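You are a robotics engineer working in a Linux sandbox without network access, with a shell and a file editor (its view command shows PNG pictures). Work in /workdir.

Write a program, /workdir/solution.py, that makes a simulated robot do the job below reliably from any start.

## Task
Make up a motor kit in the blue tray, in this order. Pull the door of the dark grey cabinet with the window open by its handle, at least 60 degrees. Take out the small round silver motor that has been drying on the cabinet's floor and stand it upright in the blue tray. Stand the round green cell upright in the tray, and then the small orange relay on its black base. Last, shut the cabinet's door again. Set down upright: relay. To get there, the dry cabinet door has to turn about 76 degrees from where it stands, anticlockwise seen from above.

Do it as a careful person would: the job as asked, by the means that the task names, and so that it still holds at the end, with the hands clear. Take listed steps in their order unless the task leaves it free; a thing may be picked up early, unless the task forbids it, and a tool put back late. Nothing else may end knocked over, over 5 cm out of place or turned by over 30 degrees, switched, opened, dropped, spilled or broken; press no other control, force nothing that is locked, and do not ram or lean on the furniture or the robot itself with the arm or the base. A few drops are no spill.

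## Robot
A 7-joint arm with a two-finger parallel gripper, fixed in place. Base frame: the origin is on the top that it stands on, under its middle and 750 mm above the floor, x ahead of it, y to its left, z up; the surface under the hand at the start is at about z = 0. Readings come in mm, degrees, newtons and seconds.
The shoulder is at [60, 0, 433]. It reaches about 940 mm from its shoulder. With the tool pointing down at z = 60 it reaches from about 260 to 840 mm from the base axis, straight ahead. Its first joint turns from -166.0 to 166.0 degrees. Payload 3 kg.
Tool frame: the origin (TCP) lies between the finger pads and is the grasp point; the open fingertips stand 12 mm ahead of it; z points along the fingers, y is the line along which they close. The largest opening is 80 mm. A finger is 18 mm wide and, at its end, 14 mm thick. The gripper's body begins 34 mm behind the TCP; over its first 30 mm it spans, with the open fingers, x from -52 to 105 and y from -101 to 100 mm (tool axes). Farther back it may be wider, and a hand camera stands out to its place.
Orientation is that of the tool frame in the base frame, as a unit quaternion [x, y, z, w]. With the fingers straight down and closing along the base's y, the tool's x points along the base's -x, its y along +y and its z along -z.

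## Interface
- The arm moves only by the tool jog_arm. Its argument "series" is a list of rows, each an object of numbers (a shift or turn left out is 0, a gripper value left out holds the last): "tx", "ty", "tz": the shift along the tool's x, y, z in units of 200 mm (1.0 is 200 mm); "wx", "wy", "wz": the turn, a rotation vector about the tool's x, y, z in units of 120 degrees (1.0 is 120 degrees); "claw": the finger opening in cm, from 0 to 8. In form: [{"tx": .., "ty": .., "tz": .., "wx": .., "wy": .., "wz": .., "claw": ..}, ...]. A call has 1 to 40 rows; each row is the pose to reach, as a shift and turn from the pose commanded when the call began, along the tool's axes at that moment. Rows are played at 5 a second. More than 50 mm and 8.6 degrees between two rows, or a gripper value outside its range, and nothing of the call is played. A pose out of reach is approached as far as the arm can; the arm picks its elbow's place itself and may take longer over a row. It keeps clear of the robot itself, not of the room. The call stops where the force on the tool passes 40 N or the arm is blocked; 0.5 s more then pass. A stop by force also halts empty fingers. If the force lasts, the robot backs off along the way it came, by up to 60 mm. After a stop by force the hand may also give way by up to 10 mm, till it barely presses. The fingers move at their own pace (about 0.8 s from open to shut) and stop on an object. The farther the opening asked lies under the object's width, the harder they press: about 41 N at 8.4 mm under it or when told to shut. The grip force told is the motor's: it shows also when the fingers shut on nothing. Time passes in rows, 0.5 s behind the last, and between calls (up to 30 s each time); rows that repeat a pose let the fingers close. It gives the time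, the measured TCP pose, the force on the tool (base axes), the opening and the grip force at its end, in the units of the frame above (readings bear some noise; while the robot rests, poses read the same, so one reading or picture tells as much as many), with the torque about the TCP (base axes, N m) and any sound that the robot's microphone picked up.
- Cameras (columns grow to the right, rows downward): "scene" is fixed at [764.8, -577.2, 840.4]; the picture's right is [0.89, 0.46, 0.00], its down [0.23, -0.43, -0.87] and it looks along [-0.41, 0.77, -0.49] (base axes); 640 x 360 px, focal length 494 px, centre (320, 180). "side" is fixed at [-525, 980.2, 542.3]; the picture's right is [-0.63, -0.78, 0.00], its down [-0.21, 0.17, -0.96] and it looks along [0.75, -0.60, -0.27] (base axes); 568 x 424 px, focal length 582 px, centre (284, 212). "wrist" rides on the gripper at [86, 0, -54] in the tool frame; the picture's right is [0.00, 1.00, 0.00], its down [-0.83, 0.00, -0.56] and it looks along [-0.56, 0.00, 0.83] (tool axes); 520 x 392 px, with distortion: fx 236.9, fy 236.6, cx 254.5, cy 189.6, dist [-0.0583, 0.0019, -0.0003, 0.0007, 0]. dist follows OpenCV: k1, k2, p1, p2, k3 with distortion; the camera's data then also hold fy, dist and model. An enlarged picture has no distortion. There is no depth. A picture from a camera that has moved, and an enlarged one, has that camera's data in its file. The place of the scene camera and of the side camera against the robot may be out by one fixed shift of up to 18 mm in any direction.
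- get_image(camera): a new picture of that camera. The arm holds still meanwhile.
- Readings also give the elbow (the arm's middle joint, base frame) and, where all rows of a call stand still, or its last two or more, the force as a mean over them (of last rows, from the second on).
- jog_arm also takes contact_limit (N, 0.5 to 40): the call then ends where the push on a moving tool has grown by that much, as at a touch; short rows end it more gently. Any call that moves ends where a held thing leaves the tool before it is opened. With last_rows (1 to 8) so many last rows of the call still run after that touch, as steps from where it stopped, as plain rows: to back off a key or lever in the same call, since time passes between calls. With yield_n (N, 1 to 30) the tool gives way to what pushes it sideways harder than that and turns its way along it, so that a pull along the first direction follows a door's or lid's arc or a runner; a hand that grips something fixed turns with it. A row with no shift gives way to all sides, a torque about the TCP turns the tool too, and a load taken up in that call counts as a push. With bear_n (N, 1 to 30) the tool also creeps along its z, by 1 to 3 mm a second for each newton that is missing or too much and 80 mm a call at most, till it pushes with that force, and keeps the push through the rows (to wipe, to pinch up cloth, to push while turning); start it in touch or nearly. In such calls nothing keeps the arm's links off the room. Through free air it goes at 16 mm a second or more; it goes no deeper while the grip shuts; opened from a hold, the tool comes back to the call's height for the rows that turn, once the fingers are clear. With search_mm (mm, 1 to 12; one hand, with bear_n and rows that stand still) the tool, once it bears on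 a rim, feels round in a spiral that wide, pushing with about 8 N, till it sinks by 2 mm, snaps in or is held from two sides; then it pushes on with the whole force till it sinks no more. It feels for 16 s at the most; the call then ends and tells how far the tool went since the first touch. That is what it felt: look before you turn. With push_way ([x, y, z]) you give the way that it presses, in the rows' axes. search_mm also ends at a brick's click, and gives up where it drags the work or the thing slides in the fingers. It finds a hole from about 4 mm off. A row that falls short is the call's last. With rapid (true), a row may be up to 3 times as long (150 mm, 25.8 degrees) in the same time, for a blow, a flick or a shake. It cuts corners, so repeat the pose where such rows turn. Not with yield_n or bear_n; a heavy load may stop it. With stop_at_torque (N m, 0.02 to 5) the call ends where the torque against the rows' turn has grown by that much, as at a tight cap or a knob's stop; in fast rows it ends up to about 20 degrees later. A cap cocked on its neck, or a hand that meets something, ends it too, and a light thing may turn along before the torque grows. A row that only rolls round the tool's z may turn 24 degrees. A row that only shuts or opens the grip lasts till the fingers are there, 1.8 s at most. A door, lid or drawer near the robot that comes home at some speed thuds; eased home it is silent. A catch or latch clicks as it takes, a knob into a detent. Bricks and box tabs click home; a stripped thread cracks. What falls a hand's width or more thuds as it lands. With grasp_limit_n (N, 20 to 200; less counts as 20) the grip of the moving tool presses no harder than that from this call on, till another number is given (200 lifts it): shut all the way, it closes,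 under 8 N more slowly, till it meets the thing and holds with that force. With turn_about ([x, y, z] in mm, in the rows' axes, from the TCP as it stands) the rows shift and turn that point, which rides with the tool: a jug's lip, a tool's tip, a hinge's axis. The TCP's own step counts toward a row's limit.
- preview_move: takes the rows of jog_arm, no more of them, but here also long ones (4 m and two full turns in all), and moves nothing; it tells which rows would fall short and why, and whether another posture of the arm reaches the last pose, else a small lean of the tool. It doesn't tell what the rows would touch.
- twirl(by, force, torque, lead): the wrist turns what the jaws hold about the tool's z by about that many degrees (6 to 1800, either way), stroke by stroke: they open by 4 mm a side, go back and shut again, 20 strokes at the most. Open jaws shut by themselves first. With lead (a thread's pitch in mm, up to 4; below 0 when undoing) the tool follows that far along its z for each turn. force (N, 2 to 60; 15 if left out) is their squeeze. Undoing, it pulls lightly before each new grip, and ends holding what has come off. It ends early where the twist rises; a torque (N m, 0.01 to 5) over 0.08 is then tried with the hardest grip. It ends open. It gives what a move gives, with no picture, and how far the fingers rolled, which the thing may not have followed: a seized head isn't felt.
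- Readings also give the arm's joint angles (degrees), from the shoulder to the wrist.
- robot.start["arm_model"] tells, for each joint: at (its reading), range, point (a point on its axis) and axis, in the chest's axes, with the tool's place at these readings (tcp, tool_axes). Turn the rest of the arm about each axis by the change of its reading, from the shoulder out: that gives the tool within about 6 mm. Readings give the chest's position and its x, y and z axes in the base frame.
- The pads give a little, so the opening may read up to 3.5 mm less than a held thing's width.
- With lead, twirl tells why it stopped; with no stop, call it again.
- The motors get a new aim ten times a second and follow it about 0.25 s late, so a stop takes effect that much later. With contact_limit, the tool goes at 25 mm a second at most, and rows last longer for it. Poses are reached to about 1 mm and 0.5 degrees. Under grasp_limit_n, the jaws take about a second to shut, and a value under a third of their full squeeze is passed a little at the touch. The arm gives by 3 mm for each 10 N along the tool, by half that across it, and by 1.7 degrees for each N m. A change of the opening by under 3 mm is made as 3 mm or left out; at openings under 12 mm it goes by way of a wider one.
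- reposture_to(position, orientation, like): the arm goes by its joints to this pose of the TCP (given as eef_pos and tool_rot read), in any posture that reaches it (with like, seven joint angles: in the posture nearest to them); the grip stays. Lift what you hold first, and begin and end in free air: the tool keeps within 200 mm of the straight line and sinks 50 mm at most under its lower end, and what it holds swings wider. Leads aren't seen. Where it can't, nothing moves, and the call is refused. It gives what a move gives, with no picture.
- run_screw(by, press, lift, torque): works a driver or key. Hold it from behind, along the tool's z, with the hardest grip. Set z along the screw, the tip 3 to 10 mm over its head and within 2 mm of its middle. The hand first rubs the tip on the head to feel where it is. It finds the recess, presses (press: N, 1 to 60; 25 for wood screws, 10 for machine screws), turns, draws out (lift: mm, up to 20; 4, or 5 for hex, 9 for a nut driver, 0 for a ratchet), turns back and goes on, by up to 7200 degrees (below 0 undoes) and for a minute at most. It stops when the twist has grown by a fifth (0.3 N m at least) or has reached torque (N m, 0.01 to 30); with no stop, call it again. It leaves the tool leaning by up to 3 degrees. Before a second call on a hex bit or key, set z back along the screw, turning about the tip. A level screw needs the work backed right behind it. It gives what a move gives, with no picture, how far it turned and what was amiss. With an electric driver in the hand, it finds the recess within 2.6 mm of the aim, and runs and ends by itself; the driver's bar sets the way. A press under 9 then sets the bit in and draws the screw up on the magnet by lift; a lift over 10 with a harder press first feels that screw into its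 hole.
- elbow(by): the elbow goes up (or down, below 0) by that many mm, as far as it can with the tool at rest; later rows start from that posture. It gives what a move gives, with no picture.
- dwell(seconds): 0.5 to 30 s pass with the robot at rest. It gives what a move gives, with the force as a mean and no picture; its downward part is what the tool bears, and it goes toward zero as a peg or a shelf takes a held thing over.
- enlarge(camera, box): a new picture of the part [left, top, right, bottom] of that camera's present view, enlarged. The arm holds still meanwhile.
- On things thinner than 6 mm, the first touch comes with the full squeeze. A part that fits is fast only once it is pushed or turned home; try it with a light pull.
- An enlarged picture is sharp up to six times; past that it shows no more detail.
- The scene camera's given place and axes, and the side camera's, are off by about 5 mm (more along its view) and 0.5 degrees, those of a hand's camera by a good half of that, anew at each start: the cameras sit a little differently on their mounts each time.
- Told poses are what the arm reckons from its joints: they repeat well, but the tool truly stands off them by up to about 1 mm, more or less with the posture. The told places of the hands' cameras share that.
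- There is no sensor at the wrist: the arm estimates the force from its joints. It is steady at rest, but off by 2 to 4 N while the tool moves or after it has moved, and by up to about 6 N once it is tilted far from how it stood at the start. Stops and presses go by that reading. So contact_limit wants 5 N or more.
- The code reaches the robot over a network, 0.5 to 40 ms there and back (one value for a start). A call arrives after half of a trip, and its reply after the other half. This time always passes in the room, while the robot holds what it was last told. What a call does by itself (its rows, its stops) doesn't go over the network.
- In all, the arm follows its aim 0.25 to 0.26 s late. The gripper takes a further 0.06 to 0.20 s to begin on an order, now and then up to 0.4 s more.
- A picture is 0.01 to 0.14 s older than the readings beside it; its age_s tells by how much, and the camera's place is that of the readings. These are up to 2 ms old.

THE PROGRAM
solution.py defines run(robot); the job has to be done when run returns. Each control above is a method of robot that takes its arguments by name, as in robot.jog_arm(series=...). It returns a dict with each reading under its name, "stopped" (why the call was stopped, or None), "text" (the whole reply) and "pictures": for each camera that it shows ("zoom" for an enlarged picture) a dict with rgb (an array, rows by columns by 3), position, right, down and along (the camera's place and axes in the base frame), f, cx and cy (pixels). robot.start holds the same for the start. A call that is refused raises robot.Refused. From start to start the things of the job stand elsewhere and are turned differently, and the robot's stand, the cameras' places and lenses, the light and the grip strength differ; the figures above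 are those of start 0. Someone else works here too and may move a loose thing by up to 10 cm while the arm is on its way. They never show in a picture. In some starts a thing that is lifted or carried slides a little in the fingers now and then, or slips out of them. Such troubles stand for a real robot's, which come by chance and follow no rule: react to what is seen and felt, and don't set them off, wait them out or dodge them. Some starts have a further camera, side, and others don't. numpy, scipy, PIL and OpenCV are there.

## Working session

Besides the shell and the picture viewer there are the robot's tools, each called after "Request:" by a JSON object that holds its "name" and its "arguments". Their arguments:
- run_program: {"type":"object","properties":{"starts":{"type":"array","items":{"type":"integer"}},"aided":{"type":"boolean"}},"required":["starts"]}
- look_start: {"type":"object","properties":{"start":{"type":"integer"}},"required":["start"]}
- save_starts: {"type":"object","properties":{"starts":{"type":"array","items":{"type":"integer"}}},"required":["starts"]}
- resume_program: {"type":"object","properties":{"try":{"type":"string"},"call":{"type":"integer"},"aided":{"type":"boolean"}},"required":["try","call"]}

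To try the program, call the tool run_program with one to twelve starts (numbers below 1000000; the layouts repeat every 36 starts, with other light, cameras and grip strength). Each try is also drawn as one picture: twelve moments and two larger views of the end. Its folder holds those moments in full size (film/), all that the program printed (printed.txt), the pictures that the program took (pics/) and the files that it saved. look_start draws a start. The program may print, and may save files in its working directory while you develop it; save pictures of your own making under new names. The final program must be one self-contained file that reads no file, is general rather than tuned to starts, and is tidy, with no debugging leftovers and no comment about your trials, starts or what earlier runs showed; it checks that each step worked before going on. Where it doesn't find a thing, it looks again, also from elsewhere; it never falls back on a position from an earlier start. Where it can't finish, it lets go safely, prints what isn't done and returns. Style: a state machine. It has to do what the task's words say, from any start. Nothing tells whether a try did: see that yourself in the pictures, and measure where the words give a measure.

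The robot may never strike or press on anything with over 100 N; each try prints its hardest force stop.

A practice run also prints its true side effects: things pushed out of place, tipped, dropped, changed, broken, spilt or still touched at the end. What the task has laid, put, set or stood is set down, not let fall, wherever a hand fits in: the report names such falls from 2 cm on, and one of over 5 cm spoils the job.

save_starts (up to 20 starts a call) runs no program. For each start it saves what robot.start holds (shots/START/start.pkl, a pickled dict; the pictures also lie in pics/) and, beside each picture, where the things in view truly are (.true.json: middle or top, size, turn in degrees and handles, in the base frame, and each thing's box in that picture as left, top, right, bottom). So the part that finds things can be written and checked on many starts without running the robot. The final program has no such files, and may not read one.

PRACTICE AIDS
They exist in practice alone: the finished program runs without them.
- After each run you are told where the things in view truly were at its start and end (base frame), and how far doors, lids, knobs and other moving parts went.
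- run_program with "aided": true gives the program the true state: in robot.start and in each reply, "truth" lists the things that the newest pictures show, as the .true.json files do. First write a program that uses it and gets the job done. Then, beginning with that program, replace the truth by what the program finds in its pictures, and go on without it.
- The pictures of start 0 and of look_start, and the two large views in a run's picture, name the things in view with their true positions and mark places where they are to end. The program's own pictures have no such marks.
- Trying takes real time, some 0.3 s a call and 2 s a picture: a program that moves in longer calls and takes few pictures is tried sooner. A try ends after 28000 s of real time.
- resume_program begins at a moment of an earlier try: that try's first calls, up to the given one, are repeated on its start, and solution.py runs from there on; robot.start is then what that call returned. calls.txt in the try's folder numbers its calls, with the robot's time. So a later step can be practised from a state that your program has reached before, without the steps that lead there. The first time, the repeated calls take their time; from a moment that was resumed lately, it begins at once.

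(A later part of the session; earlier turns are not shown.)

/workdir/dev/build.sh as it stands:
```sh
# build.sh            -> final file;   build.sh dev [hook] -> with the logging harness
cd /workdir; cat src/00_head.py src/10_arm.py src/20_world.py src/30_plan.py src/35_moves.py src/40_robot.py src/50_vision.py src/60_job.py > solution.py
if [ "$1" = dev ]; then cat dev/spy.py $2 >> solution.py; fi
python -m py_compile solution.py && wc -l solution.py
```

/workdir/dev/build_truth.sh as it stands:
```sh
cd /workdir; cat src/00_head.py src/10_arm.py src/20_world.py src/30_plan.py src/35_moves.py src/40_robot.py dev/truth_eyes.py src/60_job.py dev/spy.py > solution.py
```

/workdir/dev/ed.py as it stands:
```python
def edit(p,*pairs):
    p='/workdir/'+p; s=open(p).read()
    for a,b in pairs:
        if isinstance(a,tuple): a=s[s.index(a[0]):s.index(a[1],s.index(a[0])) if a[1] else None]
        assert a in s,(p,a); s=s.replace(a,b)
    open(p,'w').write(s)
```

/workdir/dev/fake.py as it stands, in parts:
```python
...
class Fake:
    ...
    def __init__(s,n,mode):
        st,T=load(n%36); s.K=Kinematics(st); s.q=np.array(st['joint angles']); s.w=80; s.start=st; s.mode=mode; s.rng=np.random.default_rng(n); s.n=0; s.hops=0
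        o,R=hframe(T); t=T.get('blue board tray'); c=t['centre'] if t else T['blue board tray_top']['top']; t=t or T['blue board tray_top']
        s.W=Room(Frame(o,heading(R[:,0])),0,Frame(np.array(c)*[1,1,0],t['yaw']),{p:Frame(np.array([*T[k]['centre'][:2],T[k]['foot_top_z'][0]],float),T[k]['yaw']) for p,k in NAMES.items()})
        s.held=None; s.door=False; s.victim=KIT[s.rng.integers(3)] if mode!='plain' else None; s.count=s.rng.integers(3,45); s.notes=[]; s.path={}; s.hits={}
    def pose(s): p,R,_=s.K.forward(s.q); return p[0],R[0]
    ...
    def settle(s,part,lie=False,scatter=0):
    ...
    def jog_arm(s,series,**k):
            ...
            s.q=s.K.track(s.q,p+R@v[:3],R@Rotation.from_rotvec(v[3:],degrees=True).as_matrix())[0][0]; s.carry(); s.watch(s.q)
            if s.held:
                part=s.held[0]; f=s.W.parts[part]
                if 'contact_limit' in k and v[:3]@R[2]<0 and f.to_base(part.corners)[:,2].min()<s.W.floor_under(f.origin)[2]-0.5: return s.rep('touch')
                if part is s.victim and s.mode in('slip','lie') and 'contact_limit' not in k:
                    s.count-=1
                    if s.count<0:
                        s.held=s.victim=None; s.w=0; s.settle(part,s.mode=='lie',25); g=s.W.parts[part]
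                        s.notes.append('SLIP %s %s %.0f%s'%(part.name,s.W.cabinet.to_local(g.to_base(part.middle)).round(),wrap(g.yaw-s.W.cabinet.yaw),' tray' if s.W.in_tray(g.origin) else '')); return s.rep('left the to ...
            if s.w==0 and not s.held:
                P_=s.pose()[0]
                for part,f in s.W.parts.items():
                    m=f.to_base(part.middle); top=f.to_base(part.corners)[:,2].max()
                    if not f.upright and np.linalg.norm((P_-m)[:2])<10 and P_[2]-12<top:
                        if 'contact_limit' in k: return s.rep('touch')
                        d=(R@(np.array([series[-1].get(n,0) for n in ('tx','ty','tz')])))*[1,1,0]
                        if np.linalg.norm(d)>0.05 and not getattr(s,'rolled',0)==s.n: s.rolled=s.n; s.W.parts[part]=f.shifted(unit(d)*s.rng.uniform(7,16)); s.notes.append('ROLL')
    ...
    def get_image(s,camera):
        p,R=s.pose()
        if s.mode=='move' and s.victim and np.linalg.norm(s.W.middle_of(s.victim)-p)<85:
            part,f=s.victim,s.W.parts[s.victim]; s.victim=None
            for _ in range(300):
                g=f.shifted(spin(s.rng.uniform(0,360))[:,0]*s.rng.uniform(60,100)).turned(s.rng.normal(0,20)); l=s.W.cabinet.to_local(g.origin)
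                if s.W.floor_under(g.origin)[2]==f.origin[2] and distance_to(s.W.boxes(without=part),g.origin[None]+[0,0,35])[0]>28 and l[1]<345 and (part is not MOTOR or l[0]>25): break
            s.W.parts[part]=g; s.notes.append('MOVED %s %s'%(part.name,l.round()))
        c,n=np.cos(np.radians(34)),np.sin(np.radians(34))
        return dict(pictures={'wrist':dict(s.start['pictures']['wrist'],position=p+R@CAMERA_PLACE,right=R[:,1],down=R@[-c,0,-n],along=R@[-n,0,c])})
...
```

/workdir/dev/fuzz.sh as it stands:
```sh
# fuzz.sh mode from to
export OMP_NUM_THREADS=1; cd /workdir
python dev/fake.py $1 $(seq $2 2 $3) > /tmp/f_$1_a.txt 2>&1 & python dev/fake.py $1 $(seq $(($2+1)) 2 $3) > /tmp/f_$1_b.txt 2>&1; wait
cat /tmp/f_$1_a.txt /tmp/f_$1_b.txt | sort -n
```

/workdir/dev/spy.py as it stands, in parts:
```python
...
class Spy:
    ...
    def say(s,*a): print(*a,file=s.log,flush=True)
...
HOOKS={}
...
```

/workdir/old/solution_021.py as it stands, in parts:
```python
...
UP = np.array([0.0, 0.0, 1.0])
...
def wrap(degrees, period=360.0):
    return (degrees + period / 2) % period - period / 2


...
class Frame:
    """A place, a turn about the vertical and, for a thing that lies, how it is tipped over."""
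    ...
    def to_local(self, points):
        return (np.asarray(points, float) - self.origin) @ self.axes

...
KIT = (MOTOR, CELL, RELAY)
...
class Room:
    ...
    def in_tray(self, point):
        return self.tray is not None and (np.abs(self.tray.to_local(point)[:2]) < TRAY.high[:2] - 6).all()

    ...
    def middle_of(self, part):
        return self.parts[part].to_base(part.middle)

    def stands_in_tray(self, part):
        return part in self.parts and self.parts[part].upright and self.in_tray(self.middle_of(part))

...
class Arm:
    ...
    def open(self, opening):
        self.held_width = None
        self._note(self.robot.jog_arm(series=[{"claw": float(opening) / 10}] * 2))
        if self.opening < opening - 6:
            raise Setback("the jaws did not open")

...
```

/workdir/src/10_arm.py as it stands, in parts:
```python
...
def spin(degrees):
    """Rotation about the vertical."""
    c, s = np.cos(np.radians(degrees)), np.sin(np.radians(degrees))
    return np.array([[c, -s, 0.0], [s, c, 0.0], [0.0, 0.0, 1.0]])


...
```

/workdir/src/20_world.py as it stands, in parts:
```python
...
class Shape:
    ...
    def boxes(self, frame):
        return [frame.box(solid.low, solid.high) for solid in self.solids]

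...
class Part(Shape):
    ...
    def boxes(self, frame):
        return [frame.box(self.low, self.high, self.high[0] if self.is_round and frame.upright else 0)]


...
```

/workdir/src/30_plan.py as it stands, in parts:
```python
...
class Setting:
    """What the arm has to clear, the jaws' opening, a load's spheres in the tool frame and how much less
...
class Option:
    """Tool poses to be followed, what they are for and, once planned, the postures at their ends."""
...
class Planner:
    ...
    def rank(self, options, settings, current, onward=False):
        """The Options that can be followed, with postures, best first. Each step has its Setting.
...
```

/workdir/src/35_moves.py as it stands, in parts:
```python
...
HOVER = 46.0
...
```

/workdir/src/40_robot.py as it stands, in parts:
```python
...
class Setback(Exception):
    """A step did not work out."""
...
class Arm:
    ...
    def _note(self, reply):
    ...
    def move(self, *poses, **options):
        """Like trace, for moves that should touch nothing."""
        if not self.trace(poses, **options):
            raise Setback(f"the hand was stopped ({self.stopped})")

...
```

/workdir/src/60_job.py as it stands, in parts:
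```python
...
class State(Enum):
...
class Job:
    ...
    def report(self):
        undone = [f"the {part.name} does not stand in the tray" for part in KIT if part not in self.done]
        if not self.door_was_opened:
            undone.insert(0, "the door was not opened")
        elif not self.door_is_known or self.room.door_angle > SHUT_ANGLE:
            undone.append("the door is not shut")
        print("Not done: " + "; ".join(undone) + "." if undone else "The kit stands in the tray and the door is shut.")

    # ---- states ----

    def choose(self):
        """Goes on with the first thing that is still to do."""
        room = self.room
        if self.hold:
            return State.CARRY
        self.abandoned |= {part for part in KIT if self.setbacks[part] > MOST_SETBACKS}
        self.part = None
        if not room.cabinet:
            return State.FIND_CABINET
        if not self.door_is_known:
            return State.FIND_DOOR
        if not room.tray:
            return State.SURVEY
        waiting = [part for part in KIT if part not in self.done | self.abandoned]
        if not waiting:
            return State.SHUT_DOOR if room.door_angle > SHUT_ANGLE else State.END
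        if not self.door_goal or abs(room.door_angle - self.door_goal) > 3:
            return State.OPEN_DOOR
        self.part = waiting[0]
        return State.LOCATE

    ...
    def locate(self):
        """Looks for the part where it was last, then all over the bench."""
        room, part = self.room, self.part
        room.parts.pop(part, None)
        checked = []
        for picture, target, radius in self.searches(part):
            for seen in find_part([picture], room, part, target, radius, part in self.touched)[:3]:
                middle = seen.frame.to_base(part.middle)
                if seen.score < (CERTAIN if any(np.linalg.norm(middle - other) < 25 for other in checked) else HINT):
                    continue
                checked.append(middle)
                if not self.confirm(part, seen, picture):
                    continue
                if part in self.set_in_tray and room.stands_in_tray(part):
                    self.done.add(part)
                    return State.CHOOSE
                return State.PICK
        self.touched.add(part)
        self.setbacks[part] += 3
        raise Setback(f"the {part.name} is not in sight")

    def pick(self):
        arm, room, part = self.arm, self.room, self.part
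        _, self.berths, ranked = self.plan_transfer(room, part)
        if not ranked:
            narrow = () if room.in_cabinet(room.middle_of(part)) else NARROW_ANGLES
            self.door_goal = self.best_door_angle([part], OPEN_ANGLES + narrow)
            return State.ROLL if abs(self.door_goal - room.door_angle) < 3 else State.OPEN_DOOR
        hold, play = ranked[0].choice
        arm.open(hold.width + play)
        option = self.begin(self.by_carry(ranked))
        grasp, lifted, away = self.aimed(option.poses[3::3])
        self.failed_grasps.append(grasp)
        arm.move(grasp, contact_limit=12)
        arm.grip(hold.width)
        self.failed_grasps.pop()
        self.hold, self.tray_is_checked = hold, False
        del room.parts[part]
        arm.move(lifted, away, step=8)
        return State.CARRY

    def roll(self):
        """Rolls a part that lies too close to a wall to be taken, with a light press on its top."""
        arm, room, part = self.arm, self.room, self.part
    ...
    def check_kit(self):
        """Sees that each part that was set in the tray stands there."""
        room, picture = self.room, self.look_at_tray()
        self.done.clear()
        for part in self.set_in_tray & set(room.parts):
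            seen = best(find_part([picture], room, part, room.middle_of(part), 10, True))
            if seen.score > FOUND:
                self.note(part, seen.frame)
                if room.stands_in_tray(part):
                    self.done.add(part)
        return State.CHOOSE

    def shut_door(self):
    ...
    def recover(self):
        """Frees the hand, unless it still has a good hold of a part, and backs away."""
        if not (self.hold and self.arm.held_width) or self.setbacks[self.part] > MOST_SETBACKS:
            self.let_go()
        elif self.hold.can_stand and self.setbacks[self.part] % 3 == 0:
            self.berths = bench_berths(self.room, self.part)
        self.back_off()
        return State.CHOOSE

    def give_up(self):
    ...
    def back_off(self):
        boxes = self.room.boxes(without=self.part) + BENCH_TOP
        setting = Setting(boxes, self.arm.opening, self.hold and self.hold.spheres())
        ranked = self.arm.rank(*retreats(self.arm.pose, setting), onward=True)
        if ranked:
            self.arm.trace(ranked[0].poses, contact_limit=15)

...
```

View /workdir/dev/b.png

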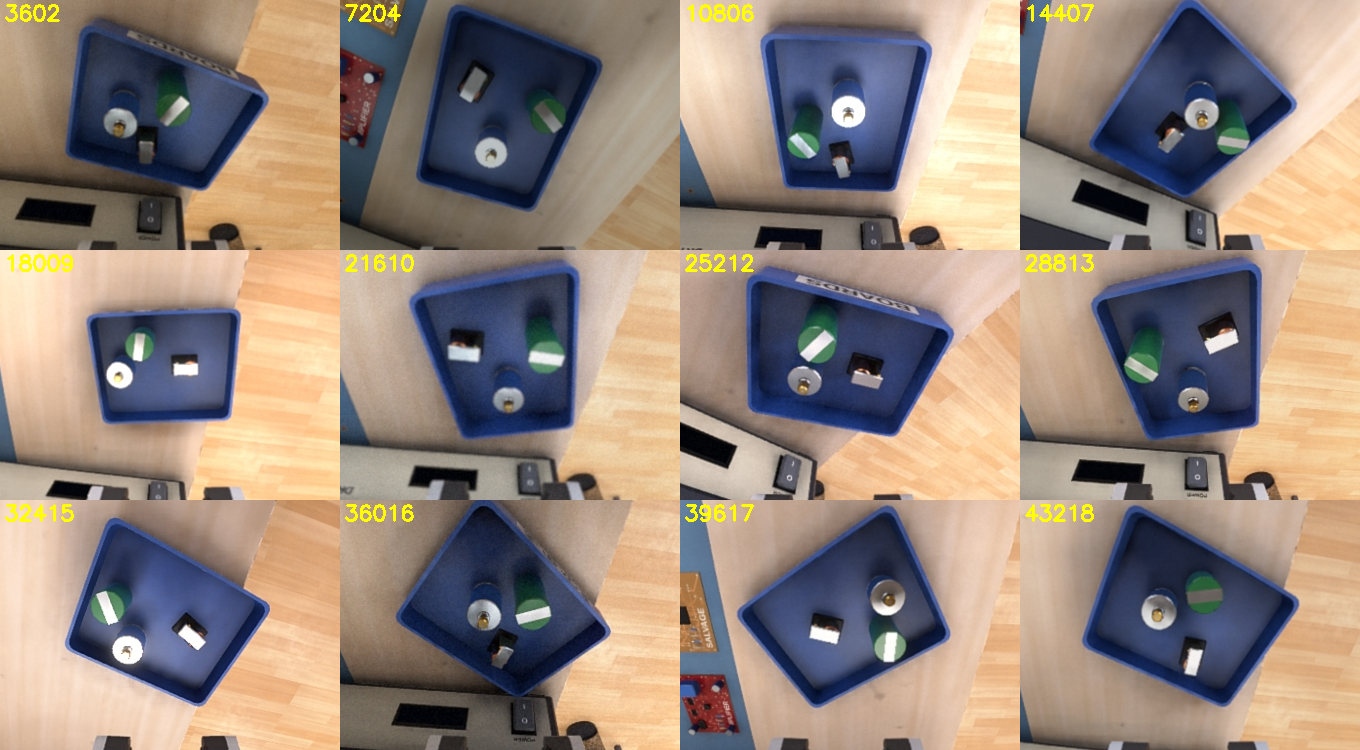

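View /workdir/dev/a.png

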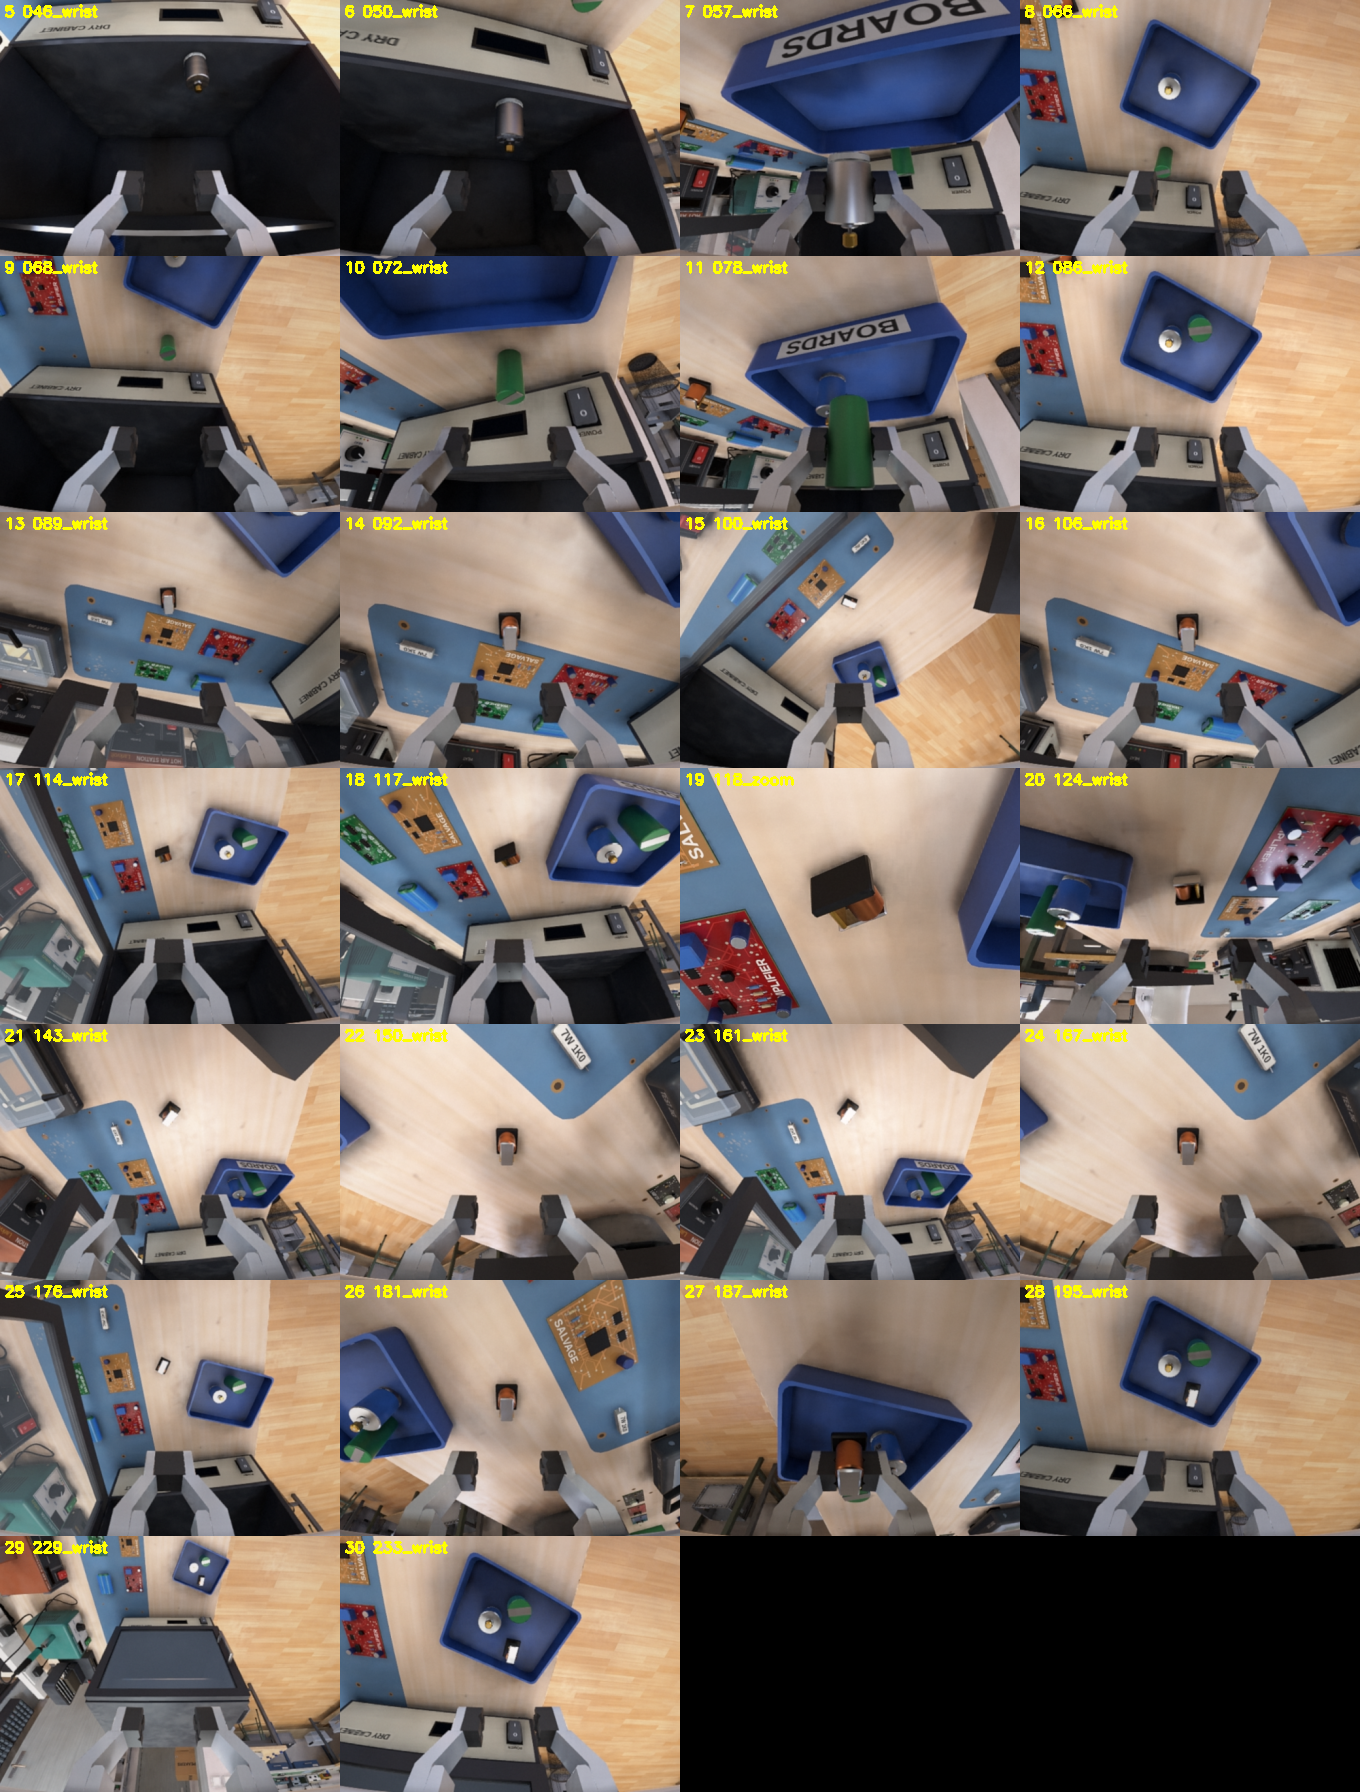

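```bash
cd /workdir && python - <<'EOF'
exec(open('dev/ed.py').read())
edit('src/60_job.py',
("""    # ---- states ----

    def choose(self):""","""    def next_part(self):
        \"\"\"The first part that is still to do; but one that has gone astray is looked for before all.\"\"\"
        waiting = [part for part in KIT if part not in self.done | self.abandoned]
        astray = [part for part in waiting if part in self.touched and part not in self.room.parts]
        return next(iter(astray + waiting), None)

    # ---- states ----

    def choose(self):"""),
("""        waiting = [part for part in KIT if part not in self.done | self.abandoned]
        if not waiting:
            return State.SHUT_DOOR""","""        if not self.next_part():
            return State.SHUT_DOOR"""),
("""        self.part = waiting[0]
""","""        self.part = self.next_part()
"""),
("""                    self.done.add(part)
                    return State.CHOOSE
                return State.PICK
""","""                    self.done.add(part)
                return State.PICK if part is self.next_part() else State.CHOOSE
"""),
("""                if room.stands_in_tray(part):
                    self.done.add(part)
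        return State.CHOOSE
""","""            else:
                del room.parts[part]
            if room.stands_in_tray(part):
                self.done.add(part)
        return State.CHOOSE
"""),
('''        """Frees the hand, unless it still has a good hold of a part, and backs away."""
        if not (self.hold''','''        """Frees the hand, unless it still has a good hold of a part, and backs away.
        A part that was lost may have knocked others over in the tray."""
        was_loaded = bool(self.hold)
        if not (self.hold'''),
("""        self.back_off()
        return State.CHOOSE
""","""        self.back_off()
        return State.CHECK_KIT if was_loaded and not self.hold and self.set_in_tray else State.CHOOSE
"""))
edit('dev/fake.py',
("""                        s.notes.append('SLIP %s""","""                        s.notes.append('SLIP %s"""),
("""        if s.mode=='move' and s.victim""","""        if s.mode=='knock' and s.held and s.held[0] is s.victim and s.W.in_tray(s.W.middle_of(s.victim)):
            part=s.victim; s.held=s.victim=None; s.w=0; other=KIT[s.rng.integers(KIT.index(part))]; s.W.parts[part]=Frame(s.W.parts[other].origin+90*UP)
            keep=s.W.parts.pop(part); s.settle(other,True,18); s.W.parts[part]=keep; s.settle(part,s.rng.random()<.8,22)
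            s.notes.append('KNOCK '+' '.join('%s %s %.0f'%(k.name,s.W.tray.to_local(s.W.middle_of(k)).round(),wrap(s.W.parts[k].yaw-s.W.tray.yaw)) for k in (part,other)))
        if s.mode=='move' and s.victim"""),
("""s.victim=KIT[s.rng.integers(3)] if mode!='plain' else None;""","""s.victim=KIT[s.rng.integers(1,3)] if mode=='knock' else KIT[s.rng.integers(3)] if mode!='plain' else None;"""))
EOF
sed -n '/def check_kit/,/def shut_door/p' src/60_job.py; timeout 570 sh dev/fuzz.sh knock 0 7 | cut -c1-420
```

```text
    def check_kit(self):
        """Sees that each part that was set in the tray stands there."""
        room, picture = self.room, self.look_at_tray()
        self.done.clear()
        for part in self.set_in_tray & set(room.parts):
            seen = best(find_part([picture], room, part, room.middle_of(part), 10, True))
            if seen.score > FOUND:
                self.note(part, seen.frame)
            else:
                del room.parts[part]
            if room.stands_in_tray(part):
                self.done.add(part)
        return State.CHOOSE

    def shut_door(self):
0 ok 61s 174 hops 0/0 | door76 | m(27,24,29) 23 z50 | c(26,31,19) 18 z49 | KNOCK relay [-42. -16.  12.] -90 cell [26. 12. 16.] -76 | r(16,20,10) 16 z51 | c(26,42,64) 24 z60 | r(26,11,99)LAID 23 z56 | r(26,18,74)STOOD 27 z46 | r(16,20,0) 19 z51 | door0  
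1 ok 92s 192 hops 0/0 | door76 | m(27,24,29) 22 z49 | KNOCK cell [-28.   9.  16.] 8 motor [-28. -12.  16.] 113 | c(26,31,19) 19 z53 | m(27,9,89)LAID 23 z46 | m(27,35,64)STOOD 29 z46 | m(27,24,19) 13 z50 | c(26,42,89)LAID 30 z53 | c(26,42,70) 33 z48 | r(16,20,0) 18 z61 | door0  
2 ok 70s 179 hops 13/129 | door76 | m(27,24,29) 27 z51 | c(26,31,19) 34 z54 | KNOCK relay [-30.  -3.  17.] -125 cell [  9. -43.  16.] -76 | r(16,20,0) 27 z57 | c(26,42,64) 8 z-1 | r(26,13,95)LAID 26 z55 | r(16,19,70)STOOD 24 z46 | r(16,20,10) 28 z52 | door0  HIT {'load-tray': -11}
3 ok 70s 183 hops 8/154 | door76 | m(27,24,29) 38 z48 | c(26,31,19) 33 z49 | KNOCK relay [18. 22. 17.] 4 motor [ 34. -12.  16.] -145 | r(16,20,10) 29 z65 | m(27,35,64) 34 z-1 | r(16,19,75)STOOD 23 z55 | r(26,18,74)STOOD 20 z46 | r(16,20,0) 11 z49 | door0  
4 FAIL 153s 182 hops 0/0 | door76 | m(27,24,29) 22 z49 | c(26,31,19) 26 z49 | KNOCK relay [ 26. -11.  17.] -108 cell [ 44. -30.  16.] -135 | r(26,20,0) 25 z48 | ROLL | r(26,13,95)LAID 23 z46 | r(16,19,70)STOOD 21 z46 | r(16,20,0) 10 z53 | door0 {'roll: the cell is out of reach': 3, 'Not done: the cell does not stand in the tray.': 1} 
5 ok 52s 135 hops 0/0 | door84 | m(27,24,29) 24 z49 | c(26,31,19) 22 z49 | KNOCK relay [-52. -26.  16.] -55 motor [-2. 25. 16.] 29 | r(16,20,0) 28 z53 | m(27,24,59) 39 z48 | r(16,20,0) 7 z46 | door0  
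6 ok 55s 165 hops 10/113 | door76 | m(27,24,29) 19 z51 | KNOCK cell [ 1. 18. 16.] -30 motor [54. 18. 16.] -1 | c(26,31,19) 23 z48 | m(27,29,89)LAID 24 z46 | m(27,35,59) 20 z-1 | c(26,42,70) 20 z46 | r(16,20,0) 11 z51 | door0  HIT {'load-tray': -6}
7 ok 84s 190 hops 9/161 | door76 | m(27,24,29) 21 z48 | c(26,42,19) 20 z50 | KNOCK relay [-22.  14.  17.] -78 motor [42.  1. 16.] -118 | r(16,20,0) 13 z52 | m(49,24,89)LAID 17 z52 | m(27,35,37) 54 z-1 | r(26,13,95)LAID 21 z54 | r(16,19,75)STOOD 20 z46 | r(16,20,0) 11 z59 | door0  
```

```bash
cd /workdir && cat > dev/inject2.py <<'EOF'


# ---- dev: drop a part on purpose onto one that stands in the tray ----
INJ={}
def _carry(j,fn):
    if not INJ:
        r=np.random.default_rng(int(abs(np.array(SPY.start['eef_pos'])).sum()*10)); k=1+(r.random()<.35)
        INJ.update(victim=KIT[k],other=KIT[r.integers(k)],off=spin(r.uniform(0,360))[:,0]*r.uniform(6,16),h=r.uniform(66,85))
        SPY.say('INJECT plan',INJ['victim'].name,'onto',INJ['other'].name,INJ['off'],INJ['h'])
    state=fn(j)
    if state is State.SET_DOWN and j.hold.part is INJ['victim'] and j.room.stands_in_tray(INJ['other']) and j.room.in_tray(j.placing.choice.origin):
        a=j.arm; foot=j.placing.choice.origin+HOVER*UP; INJ['victim']=None
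        shift=j.room.parts[INJ['other']].origin*[1,1,0]+INJ['off']+INJ['h']*UP-foot
        P=[(a.place+shift*UP,a.axes),(a.place+shift,a.axes)]
        if a.rank([Option(P)],[Setting(j.room.boxes(),j.hold.width+14,slack=3)]*2,onward=True): a.move(*P)
        else: SPY.say('INJECT no room, dropping here')
        SPY.say('INJECT drop'); a.held_width=None
        SPY.jog_arm(series=[{'claw':(j.hold.width+14)/10}]*2); SPY.jog_arm(series=[{'tz':-0.06},{'tz':-0.12}]); a._note(SPY.jog_arm(series=[{'claw':0.0}]*2))
        raise Setback('what the jaws held has slipped')
    return state
HOOKS['carry']=_carry
EOF
sh dev/build.sh dev dev/inject2.py
```

```text
1955 solution.py
```

Request:
{"name": "run_program", "arguments": {"starts": [1001,1003,1005,1006,1010,1014,1017,1021], "aided": true}}

```text
start 1001: the program ran to its end; ended at 1297 s after 411 calls; force stops 0; side effects: open relay tipped; open relay was let fall 5 cm into its place; picture: runs/023_start1001/film.png
truly, at the start (base frame, mm): dry cabinet door middle [574.0, 516.0, 250.0], turned to 0.0 degrees (shut 0.0, open 92.0); damp motor middle [573.0, 573.0, 125.0], turned -135.0 degrees; blue board tray top [429.0, 541.0, 3.0], turned 147.0 degrees; cell with a tab middle [345.0, 464.0, 25.0], turned 161.0 degrees; open relay middle [258.0, 169.0, 13.0], turned 54.0 degrees; hot air wand middle [689.0, 53.0, 225.0], turned -135.0 degrees
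truly, at the end (base frame, mm): dry cabinet door middle [574.0, 516.0, 250.0], turned to 0.0 degrees (shut 0.0, open 92.0); damp motor middle [445.0, 526.0, 28.0], turned -138.0 degrees; blue board tray top [429.0, 541.0, 3.0], turned 147.0 degrees; cell with a tab middle [445.0, 565.0, 28.0], turned 143.0 degrees; open relay middle [463.0, 490.0, 19.0], turned -100.0 degrees; blue board tray middle [429.0, 541.0, 15.0], turned 147.0 degrees; dry cabinet power switch middle [479.0, 614.0, 45.0], turned to -7.0 degrees (shut -7.0, open 7.0); dry cabinet middle [682.0, 619.0, 200.0], turned -45.0 degrees; amplifier board middle [566.0, 340.0, 7.0], turned -135.0 degrees; salvage board middle [488.0, 262.0, 7.0], turned -135.0 degrees; sleeved cell pack middle [643.0, 276.0, 10.0], turned -135.0 degrees; power resistor middle [413.0, 187.0, 5.0], turned -139.0 degrees; washed board middle [559.0, 191.0, 1.0], turned -135.0 degrees
truly, parts that move: dry cabinet door turns from 0 (shut) to 92 (open) degrees: 0 at the start, 0 to 76.7 on the way, 0 at the end; dry cabinet power switch turns from -7 (shut) to 7 (open) degrees: -7 at the start, -7 to -7 on the way, -7 at the end; test jig clamp lid turns from 0 (shut) to 100 (open) degrees: -0 at the start, -0 to -0 on the way, -0 at the end; hot air station heat knob turns from 0 (shut) to 120 (open) degrees: 0 at the start, 0 to 0 on the way, 0 at the end; power supply power switch turns from -7 (shut) to 7 (open) degrees: -7 at the start, -7 to -7 on the way, -7 at the end; power supply voltage knob turns from 0 (shut) to 180 (open) degrees: 0 at the start, 0 to 0 on the way, 0 at the end; hot air station power switch turns from -7 (shut) to 7 (open) degrees: -7 at the start, -7 to -7 on the way, -7 at the end; soldering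 station heat knob turns from 0 (shut) to 120 (open) degrees: 0 at the start, 0 to 0 on the way, 0 at the end
carry: what the jaws held has slipped
locate: the relay is not in sight
locate: the arm did not get along its way (it took another posture)
locate: the relay is not in sight
locate: the relay is not in sight
Not done: the relay does not stand in the tray.

start 1003: the program ran to its end; ended at 927 s after 365 calls; force stops 0; side effects: none; picture: runs/023_start1003/film.png
truly, at the start (base frame, mm): dry cabinet door middle [445.0, -504.0, 250.0], turned to 0.0 degrees (shut 0.0, open 92.0); damp motor middle [502.0, -502.0, 125.0], turned 135.0 degrees; blue board tray top [356.0, -382.0, 3.0], turned 42.0 degrees; cell with a tab middle [38.0, -247.0, 25.0], turned 19.0 degrees; open relay middle [491.0, -349.0, 13.0], turned 94.0 degrees; hot air wand middle [-18.0, -619.0, 225.0], turned 135.0 degrees; wire spool middle [513.0, -689.0, 307.0], turned -135.0 degrees; salvage board middle [191.0, -417.0, 7.0], turned 135.0 degrees; power resistor middle [117.0, -343.0, 5.0], turned 131.0 degrees
truly, at the end (base frame, mm): dry cabinet door middle [445.0, -504.0, 250.0], turned to 0.0 degrees (shut 0.0, open 92.0); damp motor middle [376.0, -363.0, 28.0], turned 57.0 degrees; blue board tray top [356.0, -382.0, 3.0], turned 42.0 degrees; cell with a tab middle [369.0, -330.0, 28.0], turned -105.0 degrees; open relay middle [339.0, -397.0, 16.0], turned 42.0 degrees; blue board tray middle [356.0, -382.0, 15.0], turned 42.0 degrees; dry cabinet power switch middle [543.0, -409.0, 45.0], turned to -7.0 degrees (shut -7.0, open 7.0); amplifier board middle [269.0, -495.0, 7.0], turned 135.0 degrees; salvage board middle [191.0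, -417.0, 7.0], turned 135.0 degrees; sleeved cell pack middle [205.0, -573.0, 10.0], turned 135.0 degrees; dry cabinet middle [548.0, -612.0, 200.0], turned -135.0 degrees; power resistor middle [117.0, -343.0, 5.0], turned 131.0 degrees; washed board middle [120.0, -488.0, 1.0], turned 135.0 degrees; circuit board middle [619.0, -583.0, 285.0], turned -135.0 degrees; wire spool middle [513.0, -689.0, 307.0], turned -135.0 degrees; hot air station power switch middle [87.0, -630.0, 40.0], turned to -7.0 degrees (shut -7.0, open 7.0)
truly, parts that move: dry cabinet door turns from 0 (shut) to 92 (open) degrees: 0 at the start, 0 to 76.5 on the way, 0 at the end; dry cabinet power switch turns from -7 (shut) to 7 (open) degrees: -7 at the start, -7 to -7 on the way, -7 at the end; hot air station heat knob turns from 0 (shut) to 120 (open) degrees: 0 at the start, 0 to 0 on the way, 0 at the end; test jig clamp lid turns from 0 (shut) to 100 (open) degrees: -0 at the start, -0 to -0 on the way, -0 at the end; hot air station power switch turns from -7 (shut) to 7 (open) degrees: -7 at the start, -7 to -7 on the way, -7 at the end; soldering station heat knob turns from 0 (shut) to 120 (open) degrees: 0 at the start, 0 to 0 on the way, 0 at the end; soldering station power switch turns from -7 (shut) to 7 (open) degrees: -7 at the start, -7 to -7 on the way, -7 at the end; power supply voltage knob turns from 0 (shut) to 180 (open) degrees: 0 at the start, 0 to 0 on the way, 0 at the end
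carry: what the jaws held has slipped
pick: the cell is no longer where it was
carry: what the jaws held has slipped
carry: what the jaws held has slipped
The kit stands in the tray and the door is shut.

start 1005: the program ran to its end; ended at 415 s after 134 calls; force stops 0; side effects: open relay was let fall 5 cm into its place; picture: runs/023_start1005/film.png
truly, at the start (base frame, mm): dry cabinet door middle [721.0, -42.0, 250.0], turned to 0.0 degrees (shut 0.0, open 92.0); damp motor middle [760.0, 0.0, 125.0], turned 180.0 degrees; blue board tray top [510.0, 56.0, 3.0], turned 177.0 degrees; cell with a tab middle [496.0, -95.0, 25.0], turned -174.0 degrees; open relay middle [245.0, 93.0, 13.0], turned 107.0 degrees; hot air wand middle [475.0, -450.0, 225.0], turned -180.0 degrees; hot air wand lead middle [413.0, -467.0, 119.0]; black meter probe middle [81.0, -450.0, 170.0], turned -179.0 degrees; test jig clamp lid middle [250.0, -233.0, 55.0], turned to -0.0 degrees (shut 0.0, open 100.0); power supply power switch middle [287.0, -383.0, 40.0], turned to -7.0 degrees (shut -7.0, open 7.0); hot air station heat knob middle [477.0, -379.0, 60.0], turned to 0.0 degrees (shut 0.0, open 120.0); power supply voltage knob middle [220.0, -378.0, 52.0], turned to 0.0 degrees (shut 0.0, open 180.0)
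truly, at the end (base frame, mm): dry cabinet door middle [721.0, -42.0, 250.0], turned to 0.0 degrees (shut 0.0, open 92.0); damp motor middle [534.0, 56.0, 28.0], turned 107.0 degrees; blue board tray top [510.0, 56.0, 3.0], turned 177.0 degrees; cell with a tab middle [489.0, 88.0, 28.0], turned -162.0 degrees; open relay middle [457.0, 93.0, 16.0], turned 167.0 degrees; blue board tray middle [510.0, 56.0, 15.0], turned 177.0 degrees; dry cabinet power switch middle [723.0, 95.0, 45.0], turned to -7.0 degrees (shut -7.0, open 7.0); amplifier board middle [590.0, -160.0, 7.0], turned 180.0 degrees; salvage board middle [480.0, -160.0, 7.0], turned 180.0 degrees; power resistor middle [375.0, -160.0, 5.0], turned 176.0 degrees; sleeved cell pack middle [600.0, -260.0, 10.0], turned 180.0 degrees; washed board middle [480.0, -260.0, 1.0], turned 180.0 degrees; dry cabinet middle [870.0, -45.0, 200.0], turned -90.0 degrees; circuit board middle [900.0, 25.0, 285.0], turned -90.0 degrees; test jig clamp lid middle [250.0, -233.0, 55.0], turned to -0.0 degrees (shut 0.0, open 100.0); test jig middle [250.0, -240.0, 20.0], turned 180.0 degrees
truly, parts that move: dry cabinet door turns from 0 (shut) to 92 (open) degrees: 0 at the start, 0 to 75.8 on the way, 0 at the end; test jig clamp lid turns from 0 (shut) to 100 (open) degrees: -0 at the start, -0 to -0 on the way, -0 at the end; power supply power switch turns from -7 (shut) to 7 (open) degrees: -7 at the start, -7 to -7 on the way, -7 at the end; hot air station heat knob turns from 0 (shut) to 120 (open) degrees: 0 at the start, 0 to 0 on the way, 0 at the end; power supply voltage knob turns from 0 (shut) to 180 (open) degrees: 0 at the start, 0 to 0 on the way, 0 at the end; dry cabinet power switch turns from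 -7 (shut) to 7 (open) degrees: -7 at the start, -7 to -7 on the way, -7 at the end; hot air station power switch turns from -7 (shut) to 7 (open) degrees: -7 at the start, -7 to -7 on the way, -7 at the end; soldering station heat knob turns from 0 (shut) to 120 (open) degrees: 0 at the start, 0 to 0 on the way, 0 at the end
carry: what the jaws held has slipped
roll: the relay is out of reach
roll: the relay is out of reach
roll: the relay is out of reach
Not done: the relay does not stand in the tray.

start 1006: the program ran to its end; ended at 438 s after 174 calls; force stops 0; side effects: tab cell tipped; picture: runs/023_start1006/film.png
truly, at the start (base frame, mm): dry cabinet door middle [574.0, 516.0, 250.0], turned to 0.0 degrees (shut 0.0, open 92.0); damp motor middle [573.0, 573.0, 125.0], turned -135.0 degrees; blue board tray top [402.0, 467.0, 3.0], turned -55.0 degrees; cell with a tab middle [372.0, 156.0, 25.0], turned -8.0 degrees; open relay middle [203.0, 285.0, 13.0], turned 151.0 degrees; blue board tray middle [402.0, 467.0, 15.0], turned -55.0 degrees
truly, at the end (base frame, mm): dry cabinet door middle [574.0, 516.0, 250.0], turned to 0.0 degrees (shut 0.0, open 92.0); damp motor middle [429.0, 428.0, 28.0], turned 124.0 degrees; blue board tray top [401.0, 468.0, 3.0], turned -55.0 degrees; cell with a tab middle [374.0, 506.0, 28.0], turned -27.0 degrees; open relay middle [401.0, 468.0, 16.0], turned -174.0 degrees; blue board tray middle [401.0, 468.0, 15.0], turned -55.0 degrees; dry cabinet power switch middle [479.0, 614.0, 45.0], turned to -7.0 degrees (shut -7.0, open 7.0); amplifier board middle [566.0, 340.0, 7.0], turned -135.0 degrees; salvage board middle [488.0, 262.0, 7.0], turned -135.0 degrees; dry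 cabinet middle [682.0, 619.0, 200.0], turned -45.0 degrees; power resistor middle [413.0, 187.0, 5.0], turned -139.0 degrees; circuit board middle [654.0, 690.0, 285.0], turned -45.0 degrees; sleeved cell pack middle [643.0, 276.0, 10.0], turned -135.0 degrees; washed board middle [559.0, 191.0, 1.0], turned -135.0 degrees; wire spool middle [760.0, 584.0, 307.0], turned -45.0 degrees
truly, parts that move: dry cabinet door turns from 0 (shut) to 92 (open) degrees: 0 at the start, 0 to 76.2 on the way, 0 at the end; dry cabinet power switch turns from -7 (shut) to 7 (open) degrees: -7 at the start, -7 to -7 on the way, -7 at the end; hot air station heat knob turns from 0 (shut) to 120 (open) degrees: 0 at the start, 0 to 0 on the way, 0 at the end; test jig clamp lid turns from 0 (shut) to 100 (open) degrees: -0 at the start, -0 to -0 on the way, -0 at the end; hot air station power switch turns from -7 (shut) to 7 (open) degrees: -7 at the start, -7 to -7 on the way, -7 at the end; soldering station heat knob turns from 0 (shut) to 120 (open) degrees: 0 at the start, 0 to 0 on the way, 0 at the end; power supply power switch turns from -7 (shut) to 7 (open) degrees: -7 at the start, -7 to -7 on the way, -7 at the end; power supply voltage knob turns from 0 (shut) to 180 (open) degrees: 0 at the start, 0 to 0 on the way, 0 at the end
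carry: what the jaws held has slipped
carry: what the jaws held has slipped
The kit stands in the tray and the door is shut.

start 1010: the program ran to its end; ended at 462 s after 181 calls; force stops 0; side effects: none; picture: runs/023_start1010/film.png
truly, at the start (base frame, mm): dry cabinet door middle [504.0, 445.0, 250.0], turned to 0.0 degrees (shut 0.0, open 92.0); damp motor middle [502.0, 502.0, 125.0], turned -135.0 degrees; blue board tray top [341.0, 468.0, 3.0], turned -56.0 degrees; cell with a tab middle [241.0, 268.0, 25.0], turned -18.0 degrees; open relay middle [472.0, 362.0, 13.0], turned -159.0 degrees
truly, at the end (base frame, mm): dry cabinet door middle [504.0, 445.0, 250.0], turned to 0.0 degrees (shut 0.0, open 92.0); damp motor middle [352.0, 446.0, 28.0], turned -163.0 degrees; blue board tray top [341.0, 469.0, 3.0], turned -56.0 degrees; cell with a tab middle [296.0, 476.0, 28.0], turned 81.0 degrees; open relay middle [353.0, 505.0, 16.0], turned -132.0 degrees; blue board tray middle [341.0, 469.0, 15.0], turned -56.0 degrees; dry cabinet power switch middle [409.0, 543.0, 45.0], turned to -7.0 degrees (shut -7.0, open 7.0); amplifier board middle [495.0, 269.0, 7.0], turned -135.0 degrees; dry cabinet middle [612.0, 548.0, 200.0], turned -45.0 degrees; salvage board middle [417.0, 191.0, 7.0], turned -135.0 degrees; power resistor middle [342.0, 117.0, 5.0], turned -139.0 degrees; sleeved cell pack middle [573.0, 205.0, 10.0], turned -135.0 degrees
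truly, parts that move: dry cabinet door turns from 0 (shut) to 92 (open) degrees: 0 at the start, 0 to 76 on the way, 0 at the end; dry cabinet power switch turns from -7 (shut) to 7 (open) degrees: -7 at the start, -7 to -7 on the way, -7 at the end; hot air station heat knob turns from 0 (shut) to 120 (open) degrees: 0 at the start, 0 to 0 on the way, 0 at the end; test jig clamp lid turns from 0 (shut) to 100 (open) degrees: -0 at the start, -0 to -0 on the way, -0 at the end; soldering station heat knob turns from 0 (shut) to 120 (open) degrees: 0 at the start, 0 to 0 on the way, 0 at the end; hot air station power switch turns from -7 (shut) to 7 (open) degrees: -7 at the start, -7 to -7 on the way, -7 at the end; soldering station power switch turns from -7 (shut) to 7 (open) degrees: -7 at the start, -7 to -7 on the way, -7 at the end
carry: what the jaws held has slipped
The kit stands in the tray and the door is shut.

start 1014: the program ran to its end; ended at 611 s after 229 calls; force stops 0; side effects: none; picture: runs/023_start1014/film.png
truly, at the start (base frame, mm): dry cabinet door middle [504.0, 445.0, 250.0], turned to 0.0 degrees (shut 0.0, open 92.0); damp motor middle [502.0, 502.0, 125.0], turned -135.0 degrees; blue board tray top [345.0, 413.0, 3.0], turned 47.0 degrees; cell with a tab middle [127.0, 296.0, 25.0], turned -12.0 degrees; open relay middle [469.0, 357.0, 13.0], turned 80.0 degrees; hot air wand middle [619.0, -18.0, 225.0], turned -135.0 degrees
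truly, at the end (base frame, mm): dry cabinet door middle [504.0, 445.0, 250.0], turned to 0.0 degrees (shut 0.0, open 92.0); damp motor middle [326.0, 396.0, 28.0], turned -167.0 degrees; blue board tray top [346.0, 414.0, 3.0], turned 47.0 degrees; cell with a tab middle [371.0, 387.0, 28.0], turned -113.0 degrees; open relay middle [361.0, 429.0, 16.0], turned 79.0 degrees; blue board tray middle [346.0, 414.0, 15.0], turned 47.0 degrees; dry cabinet power switch middle [409.0, 543.0, 45.0], turned to -7.0 degrees (shut -7.0, open 7.0); amplifier board middle [495.0, 269.0, 7.0], turned -135.0 degrees; dry cabinet middle [612.0, 548.0, 200.0], turned -45.0 degrees; circuit board middle [583.0, 619.0, 285.0], turned -45.0 degrees; salvage board middle [417.0, 191.0, 7.0], turned -135.0 degrees; power resistor middle [342.0, 117.0, 5.0], turned -139.0 degrees; sleeved cell pack middle [573.0, 205.0, 10.0], turned -135.0 degrees; washed board middle [488.0, 120.0, 1.0], turned -135.0 degrees
truly, parts that move: dry cabinet door turns from 0 (shut) to 92 (open) degrees: 0 at the start, 0 to 76.2 on the way, 0 at the end; dry cabinet power switch turns from -7 (shut) to 7 (open) degrees: -7 at the start, -7 to -7 on the way, -7 at the end; hot air station heat knob turns from 0 (shut) to 120 (open) degrees: 0 at the start, 0 to 0 on the way, 0 at the end; test jig clamp lid turns from 0 (shut) to 100 (open) degrees: -0 at the start, -0 to -0 on the way, -0 at the end; hot air station power switch turns from -7 (shut) to 7 (open) degrees: -7 at the start, -7 to -7 on the way, -7 at the end; power supply power switch turns from -7 (shut) to 7 (open) degrees: -7 at the start, -7 to -7 on the way, -7 at the end; power supply voltage knob turns from 0 (shut) to 180 (open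) degrees: 0 at the start, 0 to 0 on the way, 0 at the end; soldering station heat knob turns from 0 (shut) to 120 (open) degrees: 0 at the start, 0 to 0 on the way, 0 at the end
pick: what the jaws held has slipped
carry: what the jaws held has slipped
carry: what the jaws held has slipped
carry: what the jaws held has slipped
The kit stands in the tray and the door is shut.

start 1017: the program ran to its end; ended at 512 s after 201 calls; force stops 0; side effects: none; picture: runs/023_start1017/film.png
truly, at the start (base frame, mm): dry cabinet door middle [575.0, 515.0, 250.0], turned to 0.0 degrees (shut 0.0, open 92.0); damp motor middle [573.0, 573.0, 125.0], turned -135.0 degrees; blue board tray top [377.0, 494.0, 3.0], turned -35.0 degrees; cell with a tab middle [329.0, 142.0, 25.0], turned -25.0 degrees; open relay middle [264.0, 245.0, 13.0], turned -6.0 degrees
truly, at the end (base frame, mm): dry cabinet door middle [575.0, 515.0, 250.0], turned to 0.0 degrees (shut 0.0, open 92.0); damp motor middle [388.0, 492.0, 28.0], turned -160.0 degrees; blue board tray top [376.0, 506.0, 3.0], turned -36.0 degrees; cell with a tab middle [339.0, 529.0, 28.0], turned 133.0 degrees; open relay middle [392.0, 531.0, 16.0], turned 54.0 degrees; blue board tray middle [376.0, 506.0, 15.0], turned -36.0 degrees; dry cabinet power switch middle [480.0, 614.0, 45.0], turned to -7.0 degrees (shut -7.0, open 7.0); amplifier board middle [566.0, 339.0, 7.0], turned -135.0 degrees; circuit board middle [654.0, 689.0, 285.0], turned -45.0 degrees; dry cabinet middle [682.0, 619.0, 200.0], turned -45.0 degrees; salvage board middle [488.0, 262.0, 7.0], turned -135.0 degrees; power resistor middle [413.0, 187.0, 5.0], turned -139.0 degrees; sleeved cell pack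 middle [643.0, 276.0, 10.0], turned -135.0 degrees; washed board middle [559.0, 191.0, 1.0], turned -135.0 degrees
truly, parts that move: dry cabinet door turns from 0 (shut) to 92 (open) degrees: 0 at the start, 0 to 76.1 on the way, 0 at the end; dry cabinet power switch turns from -7 (shut) to 7 (open) degrees: -7 at the start, -7 to -7 on the way, -7 at the end; hot air station heat knob turns from 0 (shut) to 120 (open) degrees: 0 at the start, 0 to 0 on the way, 0 at the end; test jig clamp lid turns from 0 (shut) to 100 (open) degrees: -0 at the start, -0 to -0 on the way, -0 at the end; power supply power switch turns from -7 (shut) to 7 (open) degrees: -7 at the start, -7 to -7 on the way, -7 at the end; power supply voltage knob turns from 0 (shut) to 180 (open) degrees: 0 at the start, 0 to 0 on the way, 0 at the end; hot air station power switch turns from -7 (shut) to 7 (open) degrees: -7 at the start, -7 to -7 on the way, -7 at the end; soldering station heat knob turns from 0 (shut) to 120 (open) degrees: 0 at the start, 0 to 0 on the way, 0 at the end
carry: what the jaws held has slipped
pick: the jaws shut to 0 mm, not to 16 mm
The kit stands in the tray and the door is shut.

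start 1021: the program ran to its end; ended at 500 s after 195 calls; force stops 0; side effects: none; picture: runs/023_start1021/film.png
truly, at the start (base frame, mm): dry cabinet door middle [515.0, -575.0, 250.0], turned to 0.0 degrees (shut 0.0, open 92.0); damp motor middle [573.0, -573.0, 125.0], turned 135.0 degrees; blue board tray top [514.0, -411.0, 3.0], turned -28.0 degrees; cell with a tab middle [235.0, -204.0, 25.0], turned -108.0 degrees; open relay middle [429.0, -251.0, 13.0], turned -176.0 degrees
truly, at the end (base frame, mm): dry cabinet door middle [515.0, -575.0, 250.0], turned to 0.0 degrees (shut 0.0, open 92.0); damp motor middle [527.0, -419.0, 28.0], turned 89.0 degrees; blue board tray top [512.0, -411.0, 3.0], turned -28.0 degrees; cell with a tab middle [478.0, -426.0, 28.0], turned -169.0 degrees; open relay middle [505.0, -374.0, 16.0], turned -86.0 degrees; blue board tray middle [512.0, -411.0, 15.0], turned -28.0 degrees; dry cabinet power switch middle [614.0, -480.0, 45.0], turned to -7.0 degrees (shut -7.0, open 7.0); amplifier board middle [339.0, -566.0, 7.0], turned 135.0 degrees; salvage board middle [262.0, -488.0, 7.0], turned 135.0 degrees; dry cabinet middle [619.0, -682.0, 200.0], turned -135.0 degrees
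truly, parts that move: dry cabinet door turns from 0 (shut) to 92 (open) degrees: 0 at the start, 0 to 76 on the way, 0 at the end; dry cabinet power switch turns from -7 (shut) to 7 (open) degrees: -7 at the start, -7 to -7 on the way, -7 at the end; hot air station heat knob turns from 0 (shut) to 120 (open) degrees: 0 at the start, 0 to 0 on the way, 0 at the end; test jig clamp lid turns from 0 (shut) to 100 (open) degrees: -0 at the start, -0 to -0 on the way, -0 at the end; hot air station power switch turns from -7 (shut) to 7 (open) degrees: -7 at the start, -7 to -7 on the way, -7 at the end; soldering station power switch turns from -7 (shut) to 7 (open) degrees: -7 at the start, -7 to -7 on the way, -7 at the end; soldering station heat knob turns from 0 (shut) to 120 (open) degrees: 0 at the start, 0 to 0 on the way, 0 at the end
carry: what the jaws held has slipped
The kit stands in the tray and the door is shut.
```

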